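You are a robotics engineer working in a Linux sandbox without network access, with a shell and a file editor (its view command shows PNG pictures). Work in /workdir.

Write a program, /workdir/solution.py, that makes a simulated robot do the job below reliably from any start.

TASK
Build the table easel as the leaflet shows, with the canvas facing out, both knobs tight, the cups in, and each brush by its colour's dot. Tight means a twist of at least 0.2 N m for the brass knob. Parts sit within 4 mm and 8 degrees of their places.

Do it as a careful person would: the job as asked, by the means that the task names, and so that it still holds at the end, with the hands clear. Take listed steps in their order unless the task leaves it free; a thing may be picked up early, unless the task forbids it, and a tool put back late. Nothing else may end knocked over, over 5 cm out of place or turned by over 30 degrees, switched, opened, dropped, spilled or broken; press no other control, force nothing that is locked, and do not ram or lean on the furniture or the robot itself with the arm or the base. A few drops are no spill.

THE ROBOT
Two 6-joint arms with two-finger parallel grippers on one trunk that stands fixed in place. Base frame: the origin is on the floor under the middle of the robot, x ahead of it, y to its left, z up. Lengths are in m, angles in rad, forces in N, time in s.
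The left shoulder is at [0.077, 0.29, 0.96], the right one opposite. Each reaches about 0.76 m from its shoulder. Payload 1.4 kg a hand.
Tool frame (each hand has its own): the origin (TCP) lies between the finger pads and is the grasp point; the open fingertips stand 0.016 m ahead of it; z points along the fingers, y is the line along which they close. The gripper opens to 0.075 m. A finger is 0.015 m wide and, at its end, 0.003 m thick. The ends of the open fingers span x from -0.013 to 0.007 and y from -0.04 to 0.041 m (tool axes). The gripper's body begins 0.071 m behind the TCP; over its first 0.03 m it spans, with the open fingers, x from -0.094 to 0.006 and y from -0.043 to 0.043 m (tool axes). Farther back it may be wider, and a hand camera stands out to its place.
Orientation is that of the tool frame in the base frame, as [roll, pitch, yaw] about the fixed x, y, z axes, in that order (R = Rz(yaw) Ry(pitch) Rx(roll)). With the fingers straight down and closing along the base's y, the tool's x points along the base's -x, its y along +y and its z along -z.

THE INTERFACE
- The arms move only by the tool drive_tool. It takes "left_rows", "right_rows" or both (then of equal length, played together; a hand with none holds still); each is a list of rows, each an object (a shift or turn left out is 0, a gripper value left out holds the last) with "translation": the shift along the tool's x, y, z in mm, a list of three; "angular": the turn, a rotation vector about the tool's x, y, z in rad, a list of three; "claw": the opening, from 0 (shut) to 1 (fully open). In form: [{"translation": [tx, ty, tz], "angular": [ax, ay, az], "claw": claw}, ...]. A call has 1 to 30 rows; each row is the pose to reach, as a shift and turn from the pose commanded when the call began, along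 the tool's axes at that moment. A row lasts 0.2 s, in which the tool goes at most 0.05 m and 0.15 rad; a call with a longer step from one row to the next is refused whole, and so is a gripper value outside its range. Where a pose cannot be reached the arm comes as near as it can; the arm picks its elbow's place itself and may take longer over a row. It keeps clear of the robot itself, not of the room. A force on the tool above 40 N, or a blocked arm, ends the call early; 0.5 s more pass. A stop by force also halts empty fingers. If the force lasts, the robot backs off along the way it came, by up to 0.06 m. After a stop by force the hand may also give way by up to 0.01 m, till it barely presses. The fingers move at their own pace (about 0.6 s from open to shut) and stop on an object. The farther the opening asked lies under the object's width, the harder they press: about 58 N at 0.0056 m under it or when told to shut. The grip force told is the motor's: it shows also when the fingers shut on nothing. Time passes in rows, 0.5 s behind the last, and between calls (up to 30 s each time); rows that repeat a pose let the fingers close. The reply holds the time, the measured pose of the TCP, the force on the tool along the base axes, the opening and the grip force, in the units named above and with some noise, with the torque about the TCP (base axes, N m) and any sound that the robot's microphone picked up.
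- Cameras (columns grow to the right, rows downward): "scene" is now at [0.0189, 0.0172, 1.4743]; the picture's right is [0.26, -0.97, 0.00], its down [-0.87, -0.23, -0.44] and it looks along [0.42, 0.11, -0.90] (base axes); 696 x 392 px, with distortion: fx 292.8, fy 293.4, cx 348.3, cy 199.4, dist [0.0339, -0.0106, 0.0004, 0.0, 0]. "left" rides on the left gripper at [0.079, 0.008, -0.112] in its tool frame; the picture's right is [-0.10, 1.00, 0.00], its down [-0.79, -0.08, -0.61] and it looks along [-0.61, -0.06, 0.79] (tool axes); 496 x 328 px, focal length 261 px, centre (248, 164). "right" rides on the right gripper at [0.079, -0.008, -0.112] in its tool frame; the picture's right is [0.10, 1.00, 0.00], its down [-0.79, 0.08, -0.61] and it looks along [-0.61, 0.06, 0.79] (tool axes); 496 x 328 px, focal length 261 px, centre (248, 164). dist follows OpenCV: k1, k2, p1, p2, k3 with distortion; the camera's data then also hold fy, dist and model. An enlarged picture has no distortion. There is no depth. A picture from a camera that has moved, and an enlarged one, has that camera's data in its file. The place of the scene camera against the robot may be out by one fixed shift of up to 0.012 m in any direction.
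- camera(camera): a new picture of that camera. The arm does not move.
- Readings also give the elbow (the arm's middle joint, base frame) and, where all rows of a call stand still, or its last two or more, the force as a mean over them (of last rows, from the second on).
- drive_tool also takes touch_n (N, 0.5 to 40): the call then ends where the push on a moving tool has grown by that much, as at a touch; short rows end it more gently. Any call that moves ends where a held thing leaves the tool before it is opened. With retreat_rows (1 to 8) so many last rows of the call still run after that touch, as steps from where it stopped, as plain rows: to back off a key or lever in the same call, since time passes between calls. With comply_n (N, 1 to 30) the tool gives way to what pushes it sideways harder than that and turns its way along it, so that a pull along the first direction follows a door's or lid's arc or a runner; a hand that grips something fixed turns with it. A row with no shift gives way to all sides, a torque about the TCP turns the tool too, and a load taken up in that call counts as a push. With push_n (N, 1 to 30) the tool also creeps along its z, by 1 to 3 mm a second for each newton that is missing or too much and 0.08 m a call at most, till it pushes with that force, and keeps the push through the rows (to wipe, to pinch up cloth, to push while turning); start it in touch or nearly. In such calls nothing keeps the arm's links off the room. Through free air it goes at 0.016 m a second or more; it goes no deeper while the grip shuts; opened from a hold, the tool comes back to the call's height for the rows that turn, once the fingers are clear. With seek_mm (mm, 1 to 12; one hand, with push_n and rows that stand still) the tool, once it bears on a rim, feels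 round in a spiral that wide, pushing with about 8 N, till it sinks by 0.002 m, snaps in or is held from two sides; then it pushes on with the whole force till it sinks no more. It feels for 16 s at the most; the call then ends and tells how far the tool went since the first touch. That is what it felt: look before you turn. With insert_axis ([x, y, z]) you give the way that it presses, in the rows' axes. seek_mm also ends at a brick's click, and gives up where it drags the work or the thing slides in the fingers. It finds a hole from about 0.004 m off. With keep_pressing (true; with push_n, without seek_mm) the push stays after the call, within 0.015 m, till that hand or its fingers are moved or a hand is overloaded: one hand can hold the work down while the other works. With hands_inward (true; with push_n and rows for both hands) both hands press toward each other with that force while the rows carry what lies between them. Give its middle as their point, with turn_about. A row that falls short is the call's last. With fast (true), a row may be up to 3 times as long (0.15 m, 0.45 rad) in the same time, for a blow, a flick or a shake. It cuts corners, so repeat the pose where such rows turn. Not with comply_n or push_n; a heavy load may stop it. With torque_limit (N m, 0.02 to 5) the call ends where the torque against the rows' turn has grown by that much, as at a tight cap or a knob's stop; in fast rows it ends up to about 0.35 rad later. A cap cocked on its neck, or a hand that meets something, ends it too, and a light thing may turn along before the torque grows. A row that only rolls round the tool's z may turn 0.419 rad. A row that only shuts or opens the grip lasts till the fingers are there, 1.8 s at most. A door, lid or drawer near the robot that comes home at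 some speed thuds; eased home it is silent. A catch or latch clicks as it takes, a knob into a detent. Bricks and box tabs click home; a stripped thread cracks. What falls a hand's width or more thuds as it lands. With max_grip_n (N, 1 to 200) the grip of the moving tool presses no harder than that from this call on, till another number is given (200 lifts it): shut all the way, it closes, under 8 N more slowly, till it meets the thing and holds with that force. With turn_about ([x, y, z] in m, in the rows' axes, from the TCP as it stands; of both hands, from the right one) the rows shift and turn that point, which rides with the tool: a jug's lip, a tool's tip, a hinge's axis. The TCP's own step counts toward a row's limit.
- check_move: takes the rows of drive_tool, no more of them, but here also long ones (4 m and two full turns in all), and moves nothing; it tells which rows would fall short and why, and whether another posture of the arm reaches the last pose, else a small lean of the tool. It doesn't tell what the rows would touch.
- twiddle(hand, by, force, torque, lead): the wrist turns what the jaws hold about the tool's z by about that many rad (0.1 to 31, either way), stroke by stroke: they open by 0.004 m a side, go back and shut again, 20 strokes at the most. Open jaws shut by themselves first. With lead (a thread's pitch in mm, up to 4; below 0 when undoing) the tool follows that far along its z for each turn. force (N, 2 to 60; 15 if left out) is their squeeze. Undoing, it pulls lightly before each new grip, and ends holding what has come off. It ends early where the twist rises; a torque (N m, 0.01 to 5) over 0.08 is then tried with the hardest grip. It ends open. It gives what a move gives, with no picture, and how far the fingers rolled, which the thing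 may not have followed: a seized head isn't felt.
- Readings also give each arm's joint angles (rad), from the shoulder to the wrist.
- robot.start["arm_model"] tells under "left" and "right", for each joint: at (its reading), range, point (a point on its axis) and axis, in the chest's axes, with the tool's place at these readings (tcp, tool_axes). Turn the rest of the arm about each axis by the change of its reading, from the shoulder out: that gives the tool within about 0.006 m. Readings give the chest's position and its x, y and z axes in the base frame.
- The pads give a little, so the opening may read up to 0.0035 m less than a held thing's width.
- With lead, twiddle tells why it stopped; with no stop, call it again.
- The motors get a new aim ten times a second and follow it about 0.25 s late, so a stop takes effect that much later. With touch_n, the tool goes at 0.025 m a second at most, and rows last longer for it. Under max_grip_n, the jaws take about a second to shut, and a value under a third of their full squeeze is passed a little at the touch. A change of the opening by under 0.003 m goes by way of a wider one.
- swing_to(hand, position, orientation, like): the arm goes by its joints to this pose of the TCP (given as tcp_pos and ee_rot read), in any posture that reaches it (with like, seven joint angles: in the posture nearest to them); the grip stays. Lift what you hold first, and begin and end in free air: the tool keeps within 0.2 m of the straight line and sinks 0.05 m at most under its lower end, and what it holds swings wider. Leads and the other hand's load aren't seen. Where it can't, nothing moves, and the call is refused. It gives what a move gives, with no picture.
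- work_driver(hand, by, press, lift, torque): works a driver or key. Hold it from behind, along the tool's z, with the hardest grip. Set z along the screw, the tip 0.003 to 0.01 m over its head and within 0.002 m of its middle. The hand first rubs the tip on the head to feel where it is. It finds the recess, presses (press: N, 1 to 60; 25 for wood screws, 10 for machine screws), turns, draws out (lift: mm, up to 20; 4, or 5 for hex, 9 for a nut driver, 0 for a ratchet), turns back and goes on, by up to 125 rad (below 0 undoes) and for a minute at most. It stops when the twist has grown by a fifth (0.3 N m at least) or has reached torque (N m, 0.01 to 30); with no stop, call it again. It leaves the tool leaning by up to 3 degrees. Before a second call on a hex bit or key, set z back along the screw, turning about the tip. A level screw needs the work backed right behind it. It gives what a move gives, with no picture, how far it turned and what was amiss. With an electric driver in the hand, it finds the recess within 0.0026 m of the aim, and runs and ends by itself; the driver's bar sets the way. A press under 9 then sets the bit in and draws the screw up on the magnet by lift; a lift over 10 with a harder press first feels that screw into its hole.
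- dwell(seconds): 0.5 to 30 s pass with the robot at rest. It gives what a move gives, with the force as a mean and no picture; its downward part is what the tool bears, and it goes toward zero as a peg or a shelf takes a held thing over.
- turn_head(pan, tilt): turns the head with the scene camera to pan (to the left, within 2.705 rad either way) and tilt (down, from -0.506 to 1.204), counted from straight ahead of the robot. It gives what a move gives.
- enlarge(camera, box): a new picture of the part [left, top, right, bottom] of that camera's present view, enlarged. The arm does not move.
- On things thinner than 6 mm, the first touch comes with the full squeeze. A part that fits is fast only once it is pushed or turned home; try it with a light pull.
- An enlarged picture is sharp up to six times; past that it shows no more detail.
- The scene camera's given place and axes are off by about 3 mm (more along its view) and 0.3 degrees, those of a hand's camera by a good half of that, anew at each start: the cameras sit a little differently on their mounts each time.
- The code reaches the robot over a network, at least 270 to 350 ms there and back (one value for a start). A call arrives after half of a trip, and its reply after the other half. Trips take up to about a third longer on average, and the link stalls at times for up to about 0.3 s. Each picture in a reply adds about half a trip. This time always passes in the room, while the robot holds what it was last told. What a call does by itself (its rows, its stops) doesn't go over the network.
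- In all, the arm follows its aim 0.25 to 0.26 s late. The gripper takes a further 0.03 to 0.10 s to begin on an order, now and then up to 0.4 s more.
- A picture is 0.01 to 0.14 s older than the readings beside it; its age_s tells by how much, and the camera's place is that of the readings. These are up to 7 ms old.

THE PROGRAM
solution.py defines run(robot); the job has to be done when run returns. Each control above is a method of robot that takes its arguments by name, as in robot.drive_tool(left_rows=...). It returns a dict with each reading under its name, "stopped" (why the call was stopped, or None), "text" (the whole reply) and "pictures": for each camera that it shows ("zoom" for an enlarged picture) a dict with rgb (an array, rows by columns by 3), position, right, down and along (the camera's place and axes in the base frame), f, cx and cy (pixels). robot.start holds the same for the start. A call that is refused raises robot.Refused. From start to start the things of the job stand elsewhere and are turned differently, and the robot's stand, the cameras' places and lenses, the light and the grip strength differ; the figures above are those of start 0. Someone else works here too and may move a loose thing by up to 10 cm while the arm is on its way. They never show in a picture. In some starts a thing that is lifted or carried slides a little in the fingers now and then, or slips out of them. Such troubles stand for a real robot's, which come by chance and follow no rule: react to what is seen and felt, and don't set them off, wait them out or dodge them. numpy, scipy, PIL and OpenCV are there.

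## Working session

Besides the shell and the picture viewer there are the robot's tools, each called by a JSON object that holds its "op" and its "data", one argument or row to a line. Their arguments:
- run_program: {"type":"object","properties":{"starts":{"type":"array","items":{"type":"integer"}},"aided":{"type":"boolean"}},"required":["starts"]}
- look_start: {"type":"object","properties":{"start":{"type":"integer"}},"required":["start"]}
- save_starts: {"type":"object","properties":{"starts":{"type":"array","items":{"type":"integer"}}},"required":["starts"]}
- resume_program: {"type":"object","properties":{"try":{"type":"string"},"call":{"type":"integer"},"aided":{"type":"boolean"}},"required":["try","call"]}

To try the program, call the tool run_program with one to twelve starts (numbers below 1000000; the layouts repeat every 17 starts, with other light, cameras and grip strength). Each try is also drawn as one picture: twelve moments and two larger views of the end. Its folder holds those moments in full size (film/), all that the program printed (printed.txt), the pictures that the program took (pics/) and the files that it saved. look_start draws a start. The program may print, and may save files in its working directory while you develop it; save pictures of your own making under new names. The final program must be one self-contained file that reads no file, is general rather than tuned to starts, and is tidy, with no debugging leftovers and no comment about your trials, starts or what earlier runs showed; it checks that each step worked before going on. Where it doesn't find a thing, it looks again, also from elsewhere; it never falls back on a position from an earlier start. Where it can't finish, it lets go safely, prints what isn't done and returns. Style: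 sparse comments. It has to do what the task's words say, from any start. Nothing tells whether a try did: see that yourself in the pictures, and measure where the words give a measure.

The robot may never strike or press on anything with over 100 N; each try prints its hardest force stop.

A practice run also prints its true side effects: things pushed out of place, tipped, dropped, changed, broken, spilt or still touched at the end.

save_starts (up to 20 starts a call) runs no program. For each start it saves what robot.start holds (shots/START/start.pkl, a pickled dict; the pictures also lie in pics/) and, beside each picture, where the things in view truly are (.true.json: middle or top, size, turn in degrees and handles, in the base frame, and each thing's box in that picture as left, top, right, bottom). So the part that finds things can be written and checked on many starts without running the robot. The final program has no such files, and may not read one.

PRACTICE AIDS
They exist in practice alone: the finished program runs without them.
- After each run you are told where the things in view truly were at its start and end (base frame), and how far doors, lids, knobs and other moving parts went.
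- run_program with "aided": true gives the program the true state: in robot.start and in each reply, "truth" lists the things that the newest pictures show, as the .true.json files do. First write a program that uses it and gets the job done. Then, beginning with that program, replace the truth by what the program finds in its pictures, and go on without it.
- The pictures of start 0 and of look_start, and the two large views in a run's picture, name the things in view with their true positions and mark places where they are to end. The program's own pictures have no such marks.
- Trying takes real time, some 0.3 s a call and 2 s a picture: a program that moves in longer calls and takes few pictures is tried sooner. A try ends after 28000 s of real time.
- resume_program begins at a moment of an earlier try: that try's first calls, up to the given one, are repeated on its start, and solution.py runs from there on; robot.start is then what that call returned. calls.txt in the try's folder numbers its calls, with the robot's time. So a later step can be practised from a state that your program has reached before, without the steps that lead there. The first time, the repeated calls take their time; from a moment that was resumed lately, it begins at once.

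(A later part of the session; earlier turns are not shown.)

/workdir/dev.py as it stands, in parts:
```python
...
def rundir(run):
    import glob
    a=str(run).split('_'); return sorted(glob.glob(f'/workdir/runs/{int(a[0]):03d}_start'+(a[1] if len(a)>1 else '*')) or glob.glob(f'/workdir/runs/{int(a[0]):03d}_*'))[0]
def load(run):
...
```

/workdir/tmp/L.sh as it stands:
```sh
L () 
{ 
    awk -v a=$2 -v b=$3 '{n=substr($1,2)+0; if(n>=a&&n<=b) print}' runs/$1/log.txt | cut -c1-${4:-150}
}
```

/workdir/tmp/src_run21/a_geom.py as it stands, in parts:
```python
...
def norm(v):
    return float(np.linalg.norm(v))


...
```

View /workdir/tmp/a.png

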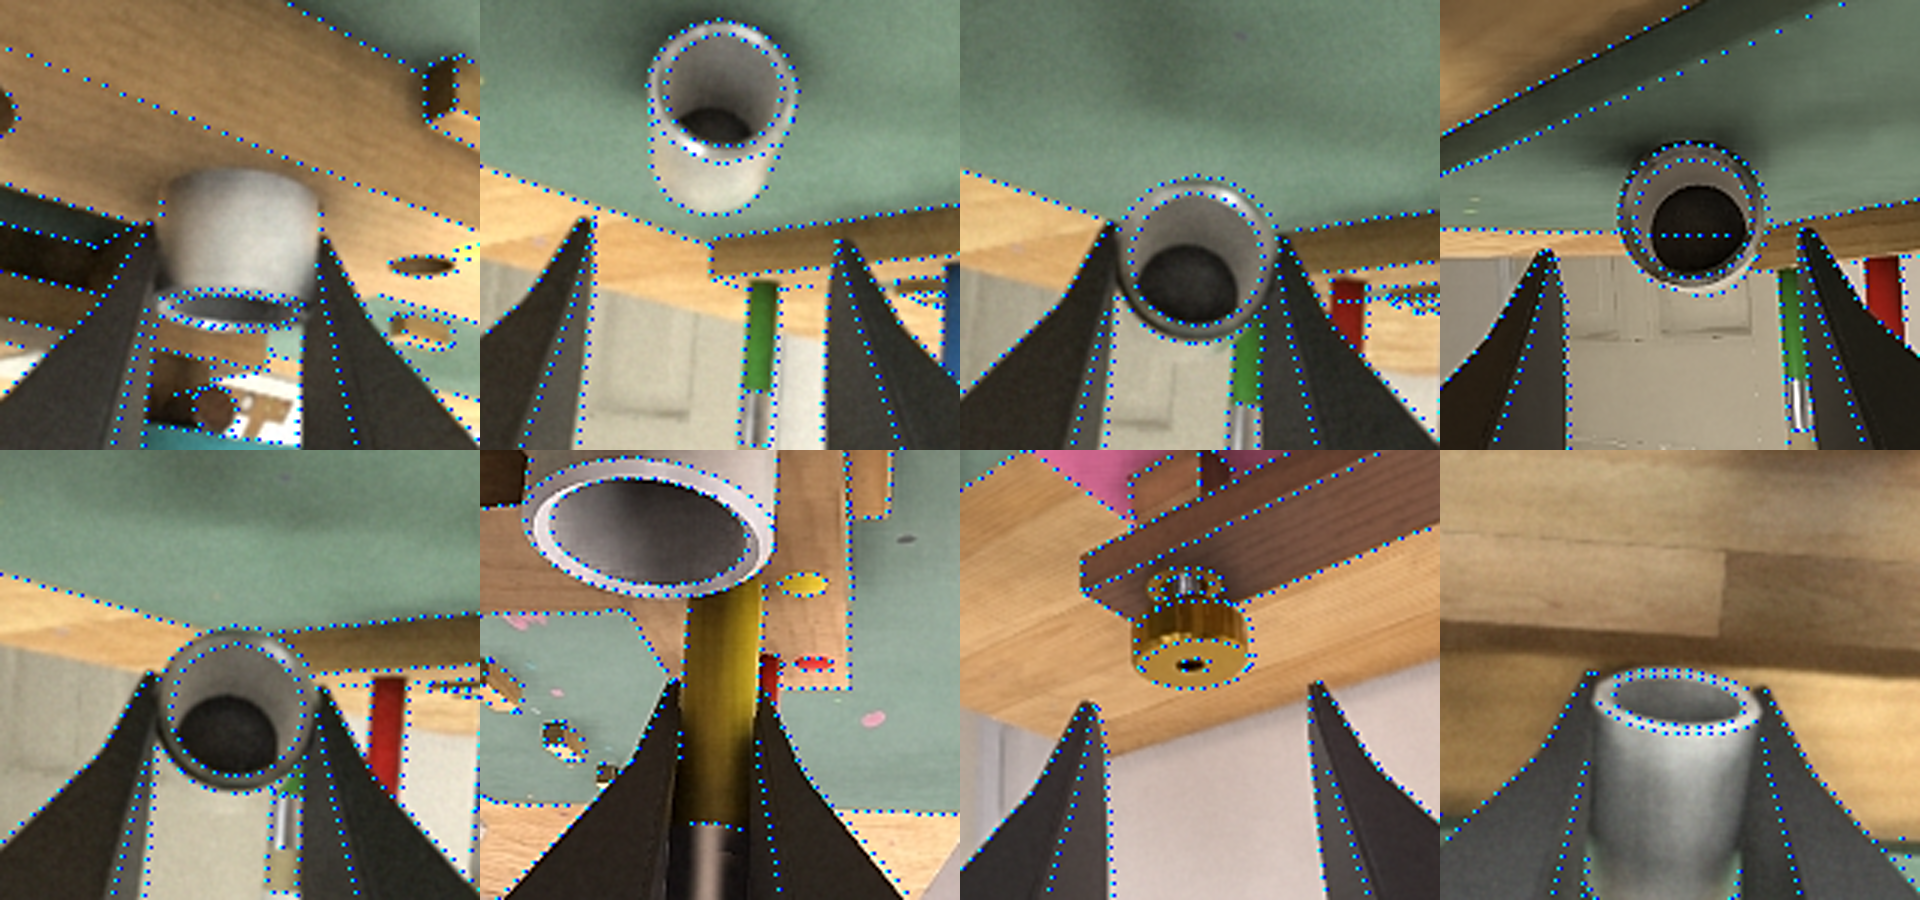

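```bash
cd /workdir && cat > tmp/t4.py <<'EOF'
from harness import *
def calls(run):
    f=open(rundir(run)+'/calls.pkl','rb'); out=[]
    while True:
        try: c=pickle.load(f)
        except EOFError: return out
        if isinstance(c[2],dict): c[2].pop('pictures',None)
        out.append(c)
if __name__=='__main__':
  for run in ('21_22','21_19'):
    for n,(nm,kw,r) in enumerate(calls(run)):
        if nm=='check_move' and 'fall short' in r['text']:
            rows=list(kw.values())[0]; A=np.array([x['angular'] for x in rows]); print(run,n,r['text'][28:60],np.round(np.linalg.norm(np.diff(A,axis=0),axis=1),1))
EOF
./py tmp/t4.py; . tmp/L.sh;  L 021_start18 752 790 170 | grep -vE " reach|  orient|follow base|route|follow (upright|canvas|clamp|rail|knob)|FAILED clamp";  L 021_start18 900 912 150 | grep -v true
```

```text
21_22 788  row 14, 15 (row 14: joint 6 at  [0.2 0.2 0.2 0.2 0.2 0.2 0.2 0.2 0.2 0.2 0.2 0.2 6.  0.1]
21_22 822  row 15, 16, 17, 18, 19, 20, 21  [0.2 0.2 0.2 0.2 0.2 0.2 0.2 0.2 0.2 0.2 0.2 0.3 0.2 6.1 0.2 0.  0.  0.  0.  0. ]
21_22 850  row 14, 15 (row 14: joint 6 at  [0.2 0.2 0.2 0.2 0.2 0.2 0.2 0.2 0.2 0.2 0.2 0.2 6.  0.1]
21_22 881  row 15, 16, 17, 18, 19, 20, 21, [0.2 0.2 0.2 0.2 0.2 0.2 0.2 0.2 0.2 0.2 0.2 0.2 0.2 6.1 0.2 0.  0.  0.  0.  0.  0. ]
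21_19 407 row 15 (row 15: joint 4 at its e [0.2 0.2 0.2 0.2 0.2 0.2 0.2 0.2 0.2 0.2 0.2 0.3 0.2 6.1 0.1]
21_19 426 row 16 (row 16: joint 4 at its e [0.2 0.2 0.2 0.2 0.2 0.2 0.2 0.2 0.2 0.2 0.3 0.3 0.3 0.3 6.2 0.2 0.2 0.1]
#754   follow cup r83:0.88/-0.2 col 0.82 x2 0.06 [0.1 -0.1 -0.0 0.5 -1.5 0.0]
#754      true [-70.0 -277.0 20.0] err [0.1 -0.1 0.1] tilt 0.4/0
#757 gripped 28.90 30.00 59.60 [-0.7 -0.1 0.7]
#758   lift [-1.2 -0.2 -0.6 -0.1 -4.1 1.5]
#759   follow cup r78:0.88/0.2 col 0.88 x2 0.48 [1.0 0.2 0.2 4.0 -1.9 0.0]
#759      true [-71.0 -278.0 54.0] err [0.3 0.5 0.2] tilt 0.6/0
#763   follow cup r78:0.83/0.8 s0:0.00/0.0 col 0.63 x2 0.63 [-0.2 -0.1 0.5 3.7 -12.8 0.0]
#763      true [-97.0 -30.0 64.0] err [-0.2 -0.3 0.5] tilt 0.9/0
#763   doubt 0.90
#767   follow cup r78:0.84/0.4 s0:0.00/0.0 col 0.55 x2 0.67 [-0.1 -0.0 -0.2 -2.6 8.1 -0.0]
#767      true [-93.0 -31.0 52.0] err [0.2 0.1 0.7] tilt 0.1/1
#767   hover 24.61 [0.2 -0.6 0.0 -0.8 1.9 -0.9]
#768   rub 14.80 1.00 left 16.14 [-0.3 -0.7 0.0 2.5 0.0 -0.9] F [-1.2 -2.3 4.5] lag [1.8 16.1 -1.6 -0.4 -0.6 -0.2]
#769   rub 12.14 2.00 left 7.58 [-0.3 -1.5 0.0 -9.4 4.9 2.7] F [-2.2 -3.8 0.3] lag [0.9 0.5 6.5 14.3 7.1 -6.0]
#770   rub 3.58 3.00 left 0.15 [-0.5 -1.5 0.0 -7.9 4.9 -0.3] F [-0.4 -1.5 1.7] lag [-0.6 10.3 5.3 26.5 9.7 0.2]
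#771   rub -3.00 3.00 left 0.38 [0.4 -1.3 0.0 -5.9 -3.2 2.3] F [-2.8 -1.7 5.8] lag [-1.2 29.3 6.8 12.4 12.4 -6.2]
#772 stopped row 5 (row 5: the arm would meet the robot's body; short by 0.003 m and 0.017 rad)
#776 SETBACK right cup row 5 (row 5: the arm would meet the robot's body; short by 0.003 m and 0.017 rad)
#777 STEP 16 red brush real 3276 cpu 152
#778 PLAN right 1.96 [-1.3 0.0 61.5] z [3.2 5.6 -7.7] jaws 24.00 seat 0.00 0
#782   follow red r86:0.88/-0.4 col 0.82 x2 0.10 [-0.3 0.0 -0.1 0.6 1.0 -0.0]
#782      true [5.0 -345.0 53.0] err [0.3 0.1 -0.1] tilt 0.3/0
#785 gripped 12.70 14.00 59.70 [-1.2 0.1 0.3]
#786   lift [0.0 -0.2 -0.6 1.7 8.4 -1.6]
#787   follow red r53:0.93/0.0 col 0.96 x2 0.19 [0.7 -0.4 0.0 -5.2 -12.2 0.1]
#787      true [5.0 -344.0 87.0] err [0.0 0.3 0.4] tilt 0.3/1
#903   orient right 655 0.90 0.97 [0.1 -0.2 0.0 -0.1 -0.6 -1.1]
#903   orient scene 1009 0.90 1.59 [-0.0 0.0 -0.0 -0.0 -0.0 -0.1]
#903   follow blue r89:0.81/0.0 s29:0.87/-0.5 col 0.88 x2 0.75 [0.0 -0.3 -0.3 -8.7 -14.3 -0.0]
#903 RESULT blue [-0.4 -0.5 0.1 -0.5 -1.8 10.0]
#903 STEP 20 last look real 3875 cpu 171
#908   orient scene 916 0.83 0.31 [-0.2 0.0 0.0 0.0 0.1 -0.2]
#908   follow base s213:0.85/-0.5 col 0.83 x2 1.00 [-0.3 -0.1 0.0 0.0 0.0 0.3]
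#908   orient scene 1704 0.83 1.06 [-0.0 -0.0 0.0 0.0 0.0 0.1]
#908   follow canvas s18:0.68/-0.1 col 0.97 x2 0.64 [0.1 -0.1 0.0 3.4 -2.6 -1.1]
#908 follow FAILED clamp s92:0.25/0.5 col 0.93 x2 4.94 [0.0 0.0 0.0 0.0 0.0 0.0]
#909   orient scene 1915 0.84 17.07 [0.3 0.2 -0.0 -0.0 -0.1 -0.9]
#909   follow canvas s31:0.81/0.4 col 0.97 x2 0.94 [-0.1 -0.3 0.0 6.2 -3.7 -1.0]
#909   follow ledge s259:0.87/0.1 col 0.98 x2 0.02 [0.0 -0.0 -0.1 0.0 -0.1 -0.1]
#909 follow FAILED clamp s176:0.54/0.9 col 0.98 x2 12.66 [0.0 0.0 0.0 0.0 0.0 0.0]
#910 follow FAILED clamp s264:0.47/0.8 col 0.98 x2 13.16 [0.0 0.0 0.0 0.0 0.0 0.0]
#910 AMISS clamp
#910   follow rail s218:0.86/-0.1 col 0.97 x2 0.02 [0.0 -0.1 0.0 0.1 -1.3 0.7]
#910   follow red s59:0.87/-0.3 col 0.88 x2 0.07 [0.2 0.1 0.1 0.3 -2.2 -0.0]
#910   follow yellow s59:0.78/-0.1 col 0.83 x2 0.13 [0.3 -0.0 0.1 -0.7 -2.6 -0.0]
#910   follow green s58:0.81/-0.3 col 0.83 x2 0.07 [0.1 0.2 0.0 1.3 -0.2 0.0]
#910   follow blue s57:0.78/-0.4 col 0.70 x2 0.09 [0.2 0.1 0.1 0.8 -1.5 0.0]
#910   follow brace s61:0.82/0.0 col 0.75 x2 0.01 [-0.0 0.1 0.0 0.3 -0.0 -0.4]
#910   follow cup s58:0.99/-0.1 col 0.97 x2 0.00 [-0.0 0.0 -0.0 -0.2 -0.0 -0.0]
#910   follow cup s59:0.97/-0.2 col 0.97 x2 0.01 [0.0 0.0 0.0 0.6 -0.8 0.0]
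#910   follow knob s66:0.80/0.1 col 0.89 x2 0.07 [0.0 -0.0 0.1 -1.8 -2.7 0.0]
#910   follow knob s66:0.82/-0.0 col 0.88 x2 0.06 [0.0 0.1 0.1 2.6 -0.9 0.1]
#910 AMISS knob
#911   orient scene 915 0.83 0.87 [-0.2 -0.1 0.0 0.0 0.1 0.7]
#911   follow base s213:0.86/-0.4 col 0.83 x2 0.55 [-0.3 -0.0 0.0 0.0 0.0 0.2]
#911   orient scene 1707 0.83 0.86 [-0.0 -0.1 0.0 0.0 0.1 0.1]
#911   follow canvas s18:0.79/-0.1 col 0.97 x2 0.07 [0.1 0.1 0.0 1.5 -1.9 -0.1]
#911 follow FAILED clamp s97:0.50/0.9 col 0.98 x2 10.18 [0.0 0.0 0.0 0.0 0.0 0.0]
#912 FINAL easel upright[-1.0 -70.0 119.0]1 ledge peg[-3.0 69.0 58.0]94 easel upright[0.0 69.0 119.0]1 ledge peg[-5.0 -70.0 58.0]94 bottom brace[0.0 -
```

```bash
cd /workdir && cat > summ.py <<'EOF'
"""per step: plans and insertion tries"""
import sys,glob,re
for d in sorted(glob.glob(f'/workdir/runs/{int(sys.argv[1]):03d}_*')):
    out=[]
    for l in open(d+'/log.txt'):
        w=l.split()
        if len(w)<2: continue
        if w[1]=='STEP': out.append(f' {w[2]}:')
        elif w[1]=='PLAN': out.append(w[2][0]+f'{float(w[3]):.1f}'+{'STAGE':'>','0':''}.get(w[-1],'~'))
        elif w[1]=='in?': out.append('+' if w[2]=='True' else 'x')
        elif w[1]=='stroke': out.append('' if float(w[7])<.12 else f'[{w[7]}]')
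        elif w[1]=='stopped': out.append('S')
        elif w[1] in('SETBACK','CRASH','AMISS','GAVE'): out.append(f'({w[0]} {" ".join(w[1:])[-28:]})')
        elif 'orient FAILED' in l: out.append('O')
    print(d[-11:],''.join(out),w[0])
EOF
python summ.py 21
```

```text
021_start18  0: 1:r1.3+ 2:r1.2+ 3:l2.4+ 4:r2.5>r3.6+ 5:r2.4>r2.0+ 6:l2.6+ 7:r1.6+ 8:l2.4>r1.6+ 9:l0.9+ 10:r1.7+ 11:[0.80]S(#553 ight the fingers came off it)[0.51][0.58] 12:r2.3(#581  knob it is not where it was)r2.4OOO+O 13:S[0.27]S[0.27] 14:r1.0+ 15:r1.0S(#776 rt by 0.003 m and 0.017 rad)) 16:r2.0+ 17:r1.9+ 18:r1.6+ 19:r1.5+ 20:(#910 AMISS clamp)(#910 AMISS knob) #912
021_start19  0: 1:r1.4+ 2:r1.4+ 3:l2.4>l3.8+ 4:r2.3+ 5:r2.2+ 6:l3.5+ 7:r4.3+ 8:l2.6>l2.5(#417 e arm reaches the last pose))l3.1(#436 e arm reaches the last pose))l3.7+ 9:l1.7+ 10:r1.5+ 11:S[0.27]S[0.27] 12:r1.5+ 13:S[0.27]S[0.27] 14:r1.2+ 15:r1.2+ 16:r2.2+ 17:r2.1(#896 h it is not seen in the hand) 18:r1.8+ 19:r1.8+ 20: #965
021_start22  0: 1:r1.3+ 2:r1.3+ 3:l2.8+ 4:r2.5>r4.4+ 5:r4.3~+r1.2(#251 t peg it is not where it was)l1.4+l1.6(#285 t peg it is not where it was) 6:l2.6+ 7:r1.7+ 8:l1.3+ 9:l1.2+ 10:r1.7+ 11:[0.43][0.43] 12:r1.5+ 13:S[0.27]S[0.27] 14:r1.2x+ 15:r1.8>r1.6(#798 e arm reaches the last pose))l1.6(#810 t cup it is not where it was)r2.0(#822 e arm reaches the last pose))l2.3(#830 t cup it is not where it was)r2.5(#858 p it is not seen in the hand)l2.2(#868 t cup it is not where it was)r2.7(#881 e arm reaches the last pose))(#881 GAVE UP right cup) #883
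021_start23  0: 1:l1.3+ 2:l1.3+ 3:l2.0+ 4:r3.1>l4.5~+l1.1+ 5:r2.7>r5.1~+l1.1+ 6:l1.8+ 7:r1.5+ 8:l1.6+ 9:l0.9+ 10:r1.7+ 11:[0.49]S[0.27] 12:l2.1+(#599 K right knob it did not stay) 13:[0.43]S(#703 ight the fingers came off it)[0.47]S(#723 ight the fingers came off it)S(#738 ight the fingers came off it)S(#753 ight the fingers came off it)S(#770 ight the fingers came off it)S(#784 ight the fingers came off it)S(#800 ight the fingers came off it)[0.55]S(#823 ight the fingers came off it)(#823 GAVE UP right knob tight) #828
```

```bash
cd /workdir && ls && wc -l src/*.py
```

```text
__pycache__
build.py
dev.py
ed.py
fstat.py
harness.py
jerr.py
mock.py
mont.py
pics
plot.py
py
runs
shots
solution.py
src
start0
state.py
stiff.py
stub.py
summ.py
tmp
   129 src/a_geom.py
    74 src/b_kin.py
   173 src/c_shape.py
   151 src/d_models.py
    11 src/devlog.py
   280 src/e_vision.py
   368 src/f_robot.py
   307 src/g_world.py
   396 src/h_plan.py
   276 src/i_hand.py
   239 src/j_job.py
  2404 total
```

```bash
cd /workdir && cat src/f_robot.py
```

```text
from e_vision import *  #dev


# ---------------------------------------------------------------- what is believed about robot and parts

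class Setback(Exception):
    """A step did not go as planned."""


class Belief:
    """One joint Gaussian over the errors of all that is estimated; each owner has a block in it."""

    def __init__(self):
        self.cov, self.owners = np.zeros((0, 0)), []

    def claim(self, owner, cov):
        self.cov = block_diag(self.cov, cov)
        self.owners.append(owner)
        return slice(len(self.cov) - len(cov), len(self.cov))

    def rates(self, block, M):
        out = np.zeros((6, len(self.cov)))
        out[:, block] = M
        return out

    def blur(self, block, cov, keep=1.0):
        self.cov[block] *= keep
        self.cov[:, block] *= keep
        self.cov[block, block] += cov

    def jolt(self, members, centre, cov):
        """Adds the doubt from one rigid move of several (block, place) about a centre."""
        rates = sum(self.rates(block, lever(place - centre).T) for block, place in members)
        self.cov += rates.T @ cov @ rates

    def whiten(self, rates):
        """Nudges with these rates as L @ x with x unit normal, and what x tells about all errors."""
        L = np.linalg.cholesky(rates @ self.cov @ rates.T + 1e-9 * np.eye(len(rates)))
        return L, np.linalg.solve(L, rates @ self.cov).T

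    def learn(self, fit):
        change = fit.gain @ fit.x
        self.cov -= fit.gain @ (np.eye(len(fit.x)) - fit.cov) @ fit.gain.T
        for owner in self.owners:
            owner.correct(change[owner.block])


class Thing:
    """A part. Its place counts from the room, or from the tool of the arm that holds it."""

    def __init__(self, kind, belief):
        self.kind, self.belief = kind, belief
        self.block = belief.claim(self, spread(0, 0))
        self.place = self.arm = None
        self.fitted, self.seats = False, None

    @property
    def shape(self):
        return SHAPES[self.kind]

    @property
    def T(self):
        return self.arm.H @ self.place if self.arm else self.place

    @property
    def middle(self):
        return apply(self.T, self.shape.middle)

    def put(self, place, cov, arm=None, about=None):
        self.forget()
        self.place, self.arm = place, arm
        if arm:
            arm.held = self
        self.blur(cov, 0.0, about)

    def forget(self):
        if self.arm:
            self.arm.held = None
        self.place = self.arm = None

    def blur(self, cov, keep=1.0, about=None):
        """Adds doubt: about the grasp point if held, else about the middle or a given point."""
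        if about is None:
            about = np.zeros(3) if self.arm else self.middle
        M = lever(self.place[:3, 3] - about)
        if self.kind in ROUND:
            M = M @ block_diag(np.eye(3), np.eye(3) - np.outer(self.place[:3, 2], self.place[:3, 2]))
        self.belief.blur(self.block, M @ cov @ M.T, keep)

    def doubt(self):
        d = np.diag(self.belief.cov)[self.block]
        return math.sqrt(abs(d[:3].sum() + np.median(d[3:]) * self.shape.radius ** 2))

    def rates(self):
        if not self.arm:
            return self.belief.rates(self.block, np.eye(6))
        return self.arm.rates_at(self.T) + self.belief.rates(self.block, np.kron(np.eye(2), self.arm.H[:3, :3]))

    def correct(self, change):
        if self.place is not None:
            self.place = nudged(self.place, change)


class Finger:
    def __init__(self, arm, side):
        self.arm, self.side = arm, side

    @property
    def shape(self):
        return FINGERS[self.side]

    @property
    def T(self):
        return self.arm.H @ pose(EY * self.side * self.arm.width / 2)

    def rates(self):
        return self.arm.rates_at(self.T)


class Eye:
    """What the head's camera and the hands' cameras have in common."""
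    gains = np.ones(3)

    def picture(self, around=None, margin=0.03):
        """The whole view, or the part round some points enlarged."""
        zoom = 1
        if around is not None:
            uv = self.whole.project(np.atleast_2d(around))
            pad = margin * self.whole.f / norm(np.atleast_2d(around).mean(0) - self.camera[:3, 3])
            zoom = min(6, (self.whole.size / (np.ptp(uv, axis=0) + 2 * pad)).min())
        if zoom < 1.2:
            view = self.whole = View(self.robot.camera(camera=self.name)['pictures'][self.name], self)
        else:
            size = np.ceil(self.whole.size / zoom)
            corner = np.clip((uv.min(0) + uv.max(0) - size) / 2, 0, self.whole.size - size).round()
            box = [int(v) for v in (*corner, *(corner + size))]
            view = View(self.robot.enlarge(camera=self.name, box=box)['pictures']['zoom'], self)
        self.told(view.told)
        view.n = getattr(self.robot, 'n', 0)  #dev
        return view


class Head(Eye):
    name = 'scene'

    def __init__(self, robot, belief):
        self.robot, self.belief = robot, belief
        self.block = belief.claim(self, spread(0, 0))
        self.camera = self.whole = None

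    def turn(self, pan, tilt):
        self.robot.turn_head(pan=pan, tilt=tilt)
        self.robot.dwell(seconds=0.5)
        self.camera = None
        self.belief.blur(self.block, spread(4, 0.007), 0.0)
        return self.picture()

    def told(self, T):
        if self.camera is None:
            self.camera = T
        self.belief.blur(self.block, spread(0.05, 0.0001))

    def rates(self):
        return self.belief.rates(self.block, np.eye(6))

    def correct(self, change):
        if self.camera is not None:
            self.camera = nudged(self.camera, change)


def rows_of(steps):
    return [{'translation': (M[:3, 3] / MM).tolist(), 'angular': rotvec(M[:3, :3]).tolist()} for M in steps]


class Arm(Eye):
    """An arm with its camera. Poses are true ones: pictures teach it how far its readings are off."""
    ERRORS = np.array([
        [0.025] * 6,                                   # the joints' zeros
        [0.0, 0.004, 0.004, 0.015, 0.02, 0.02],        # sag for each N m
        [0.0, 0.002, 0.002, 0.004, 0.004, 0.004],      # play taken up by gravity
        [0.002] * 6,                                   # play taken up by the last move
        [0.005] * 6,                                   # the joints' gains
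        [0.0012, 0.0012, 0.0012, 0.002, 0.002, 0.003], # what changes from stop to stop
        [0.009, 0.009, 0.009, 0.008, 0.008, 0.008],    # the shoulder's place
        [0.0018, 0.0018, 0.003, 0.004, 0.004, 0.004]]) # the camera's place on the hand
    USUAL = np.array([0, 0.5, -0.2, -0.9, 0, 0])
    STIFFNESS = np.array([80, 80, 80, 10, 10, 10])
    FRICTION = np.array([[0.14, 0.0, 0.18, 0.025, 0.025, 0.015], [0, 0.045, 0, 0, 0, 0]])  # N m, and share of the load

    def __init__(self, robot, name, belief):
        self.robot, self.name, self.belief = robot, name, belief
        self.side = 1 if name == 'left' else -1
        self.chain = Chain(robot.start['arm_model'][name], np.array(robot.start['chest position']))
        self.block = belief.claim(self, np.diag(self.ERRORS.ravel() ** 2))
        self.mount_block = slice(self.block.start + 36, self.block.start + 42)
        self.errors, self.drift, self.angles = np.zeros((8, 6)), np.zeros(6), None
        self.fingers = [Finger(self, side) for side in (-1, 1)]
        self.whole = View(robot.start['pictures'][name], self)
        self.aim = self.pose_in(robot.start)
        self.lens = inv(self.aim) @ self.whole.told
        self.parked, self.trim, self.held = False, np.zeros(3), None
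        self.wish, self.sense = self.chain.solve(self.aim), np.zeros(6)
        self.read(robot.start)

    def pose_in(self, reply):
        return pose(reply[self.name + '_tcp_pos'], from_rpy(reply[self.name + '_ee_rot']))

    def read(self, reply):
        self.width, self.grip = reply[self.name + '_gripper_width'], reply[self.name + '_finger_force']
        self.force = np.array(reply.get(self.name + '_mean force', reply[self.name + '_force']))
        self.torque, self.posture = np.array(reply[self.name + '_torque']), list(reply[self.name + '_joint angles'])
        self.stands_at(self.pose_in(reply))

    def told(self, T):
        self.stands_at(T @ inv(self.lens))

    def stands_at(self, reading):
        angles = self.chain.solve(reading)
        if self.angles is not None:
            keep = math.exp(-0.01 - norm(angles - self.angles) / 0.2)
            self.unsettle(1 - keep ** 2, keep)
        self.reading, self.angles = reading, angles
        self.lag = self.chain.solve(self.aim) - angles
        idle = self.friction(angles) / self.STIFFNESS + 0.0025
        self.terms = self.error_terms(angles, self.STIFFNESS * (self.lag - np.clip(self.lag, -idle, idle)))
        self.correct(np.zeros(self.errors.size))

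    def unsettle(self, amount, keep=1.0):
        block = slice(self.block.start + 30, self.block.start + 36)
        self.belief.blur(block, np.diag(self.ERRORS[5] ** 2) * amount, keep)

    def gravity(self, q):
        T, points, axes = self.chain.forward(q)
        centres = np.vstack([(points[1:4] + points[2:5]) / 2, apply(T, [[-0.044, 0, -0.15], [-0.04, 0, -0.085]])])
        weights = np.triu(np.ones((6, 6)))[:, 1:] * [12.8, 9.8, 4.9, 3.9, 6.9]
        moment = weights @ centres - weights.sum(1, keepdims=True) * points
        return moment[:, 0] * axes[:, 1] - moment[:, 1] * axes[:, 0]

    def friction(self, q):
        return self.FRICTION[0] + self.FRICTION[1] * np.abs(self.gravity(q))

    def error_terms(self, q, effort):
        load = self.gravity(q) - effort
        return np.array([np.ones(6), load, np.tanh(load / 0.05), self.drift, q - self.USUAL, np.ones(6)])

    def correct(self, change):
        self.errors += change.reshape(8, 6)
        self.mount = shifted(turned_about(np.eye(4), self.chain.shoulder, self.errors[6, 3:]), self.errors[6, :3])
        self.q = self.angles + (self.terms * self.errors[:6]).sum(0)
        self.H = self.tool(self.q)
        self.camera = self.H @ self.lens @ nudged(np.eye(4), self.errors[7])

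    def rates_at(self, T):
        J = self.chain.jacobian(self.q)
        M = np.hstack([J * term for term in self.terms] + [lever(self.H[:3, 3] - self.chain.shoulder), 0 * J])
        return self.belief.rates(self.block, lever(T[:3, 3] - self.H[:3, 3]) @ M)

    def rates(self):
        out = self.rates_at(self.camera)
        out[:, self.block.stop - 6:self.block.stop] = np.kron(np.eye(2), self.camera[:3, :3])
        return out

    def tool(self, q):
        return self.mount @ self.chain.forward(q)[0]

    def joints(self, H):
        return self.chain.solve(inv(self.mount) @ H)

    def slack(self, q):
        return np.minimum(self.chain.slack(q - self.q + self.angles), self.chain.slack(q) + 0.02)

    def body(self, q, width):
        """The shapes of forearm, wrist, palm, camera and the two fingers, each with its pose."""
        fore, wrist, H = (self.mount @ T for T in self.chain.links(q))
        return [(FOREARM, fore), (WRIST, wrist), (PALM, H), (CAMERAS[self.side], H)] + [
            (FINGERS[side], H @ pose(EY * side * width / 2)) for side in (-1, 1)]

    def command(self, H, force=np.zeros(3), point=np.zeros(3), moving=True):
        """The pose to ask for next, so that the tool truly gets to H against load and friction, and presses at a point."""
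        q, wrench = self.joints(shifted(H, self.trim * moving)), np.append(force, np.cross(point - H[:3, 3], force))
        if self.held:
            lift = EZ * WEIGHTS.get(self.held.kind, 0.1)
            wrench += np.append(lift, np.cross(H[:3, :3] @ apply(self.held.place, self.held.shape.middle), lift))
        effort = wrench @ self.chain.jacobian(q)
        terms = self.error_terms(q - self.q + self.angles, effort)
        terms[[3, 5]] *= math.exp(-norm(q - self.q) / 0.2)
        q = q - (terms * self.errors[:6]).sum(0)
        self.wish, self.sense = q, np.clip(self.sense + (q - self.wish) / 0.0015, -1, 1) * moving
        q = q + (effort + self.sense * self.friction(q)) / self.STIFFNESS
        return self.chain.forward(self.chain.within_reach(q))[0]

    def send(self, aims, jaws=None, **options):
        """Plays commanded poses, one a row. Gives why the arm was stopped, or None."""
        while aims:
            steps = list(itertools.takewhile(lambda M: norm(rotvec(M[:3, :3])) < 2.6,
                                             (inv(self.aim) @ A for A in aims[:30])))
            rows = rows_of(steps)
            if jaws is not None:
                rows[0]['claw'] = float(np.clip(jaws / OPENING, 0, 1))
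            reply = self.robot.drive_tool(**{self.name + '_rows': rows}, **options)
            for step in np.diff(self.chain.solve(np.array([self.aim] + aims[:len(rows)])), axis=0):
                self.drift = np.clip(self.drift + step / 0.007, -1, 1)
            self.aim, aims = aims[len(rows) - 1], aims[len(rows):]
            self.unsettle(0.1, 0.95)
            self.read(reply)
            self.parked = False
            stopped = reply['stopped'] or next((why for key, why in reply.items() if 'out of reach' in key), None)
            if stopped:
                note('stopped', stopped)  #dev
                self.anchor(self.reading)
                return stopped
        return None

    def vet(self, aims):
        rows = rows_of(inv(self.aim) @ np.array(aims[::-1][::len(aims) // 30 + 1][::-1]))
        verdict = self.robot.check_move(**{self.name + '_rows': rows})['text']
        if 'fall short' in verdict:
            raise Setback(verdict)

    def rows(self, aims, pace):
        """Straight lines through commanded poses, no more than pace in a row."""
        rows = [self.aim]
        for aim in aims:
            start, step = rows[-1], gap(aim, rows[-1])
            count = math.ceil(max(norm(step[:3]) / pace, norm(step[3:]) / 0.14, 1))
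            rows += [nudged(start, step * k / count) for k in range(1, count + 1)]
        return rows[1:]

    def play(self, aims, pace, jaws=None):
        rows = self.rows(aims, pace)
        if pace > 0.04:
            self.vet(rows)
        stopped = self.send(rows, jaws)
        if stopped or (self.held and self.width < 3 * MM):
            raise Setback(stopped or 'it slipped from the fingers')

    def glide(self, poses, pace=0.012, jaws=None):
        self.play([self.command(H) for H in poses], pace, jaws)

    def reach(self, poses, within=1.5 * MM, pace=0.008):
        """Glides through free air, then makes up for what the last pose was missed by."""
        self.glide(poses, pace)
        for _ in range(4):
            off = poses[-1][:3, 3] - self.H[:3, 3]
            note('   reach', off / MM)  #dev
            if norm(off) < within:
                break
            self.trim = np.clip(self.trim + 0.7 * off, -6 * MM, 6 * MM)
            self.glide(poses[-1:])
            within *= 1.15

    def rest(self):
        self.read(self.robot.dwell(seconds=0.5))

    def set_jaws(self, width):
        self.send([self.aim] * 2, width)

    def swing_to(self, aim, **options):
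        reply = self.robot.swing_to(hand=self.name, position=aim[:3, 3].tolist(), orientation=to_rpy(aim[:3, :3]), **options)
        self.aim = self.pose_in(reply) if reply['stopped'] else aim
        self.read(reply)

    def anchor(self, aim):
        """Rows count from the commanded pose. This makes it a known one, close to where the tool is."""
        self.aim = aim
        self.stands_at(self.reading)
        with contextlib.suppress(self.robot.Refused):
            self.swing_to(aim, like=self.posture)
```

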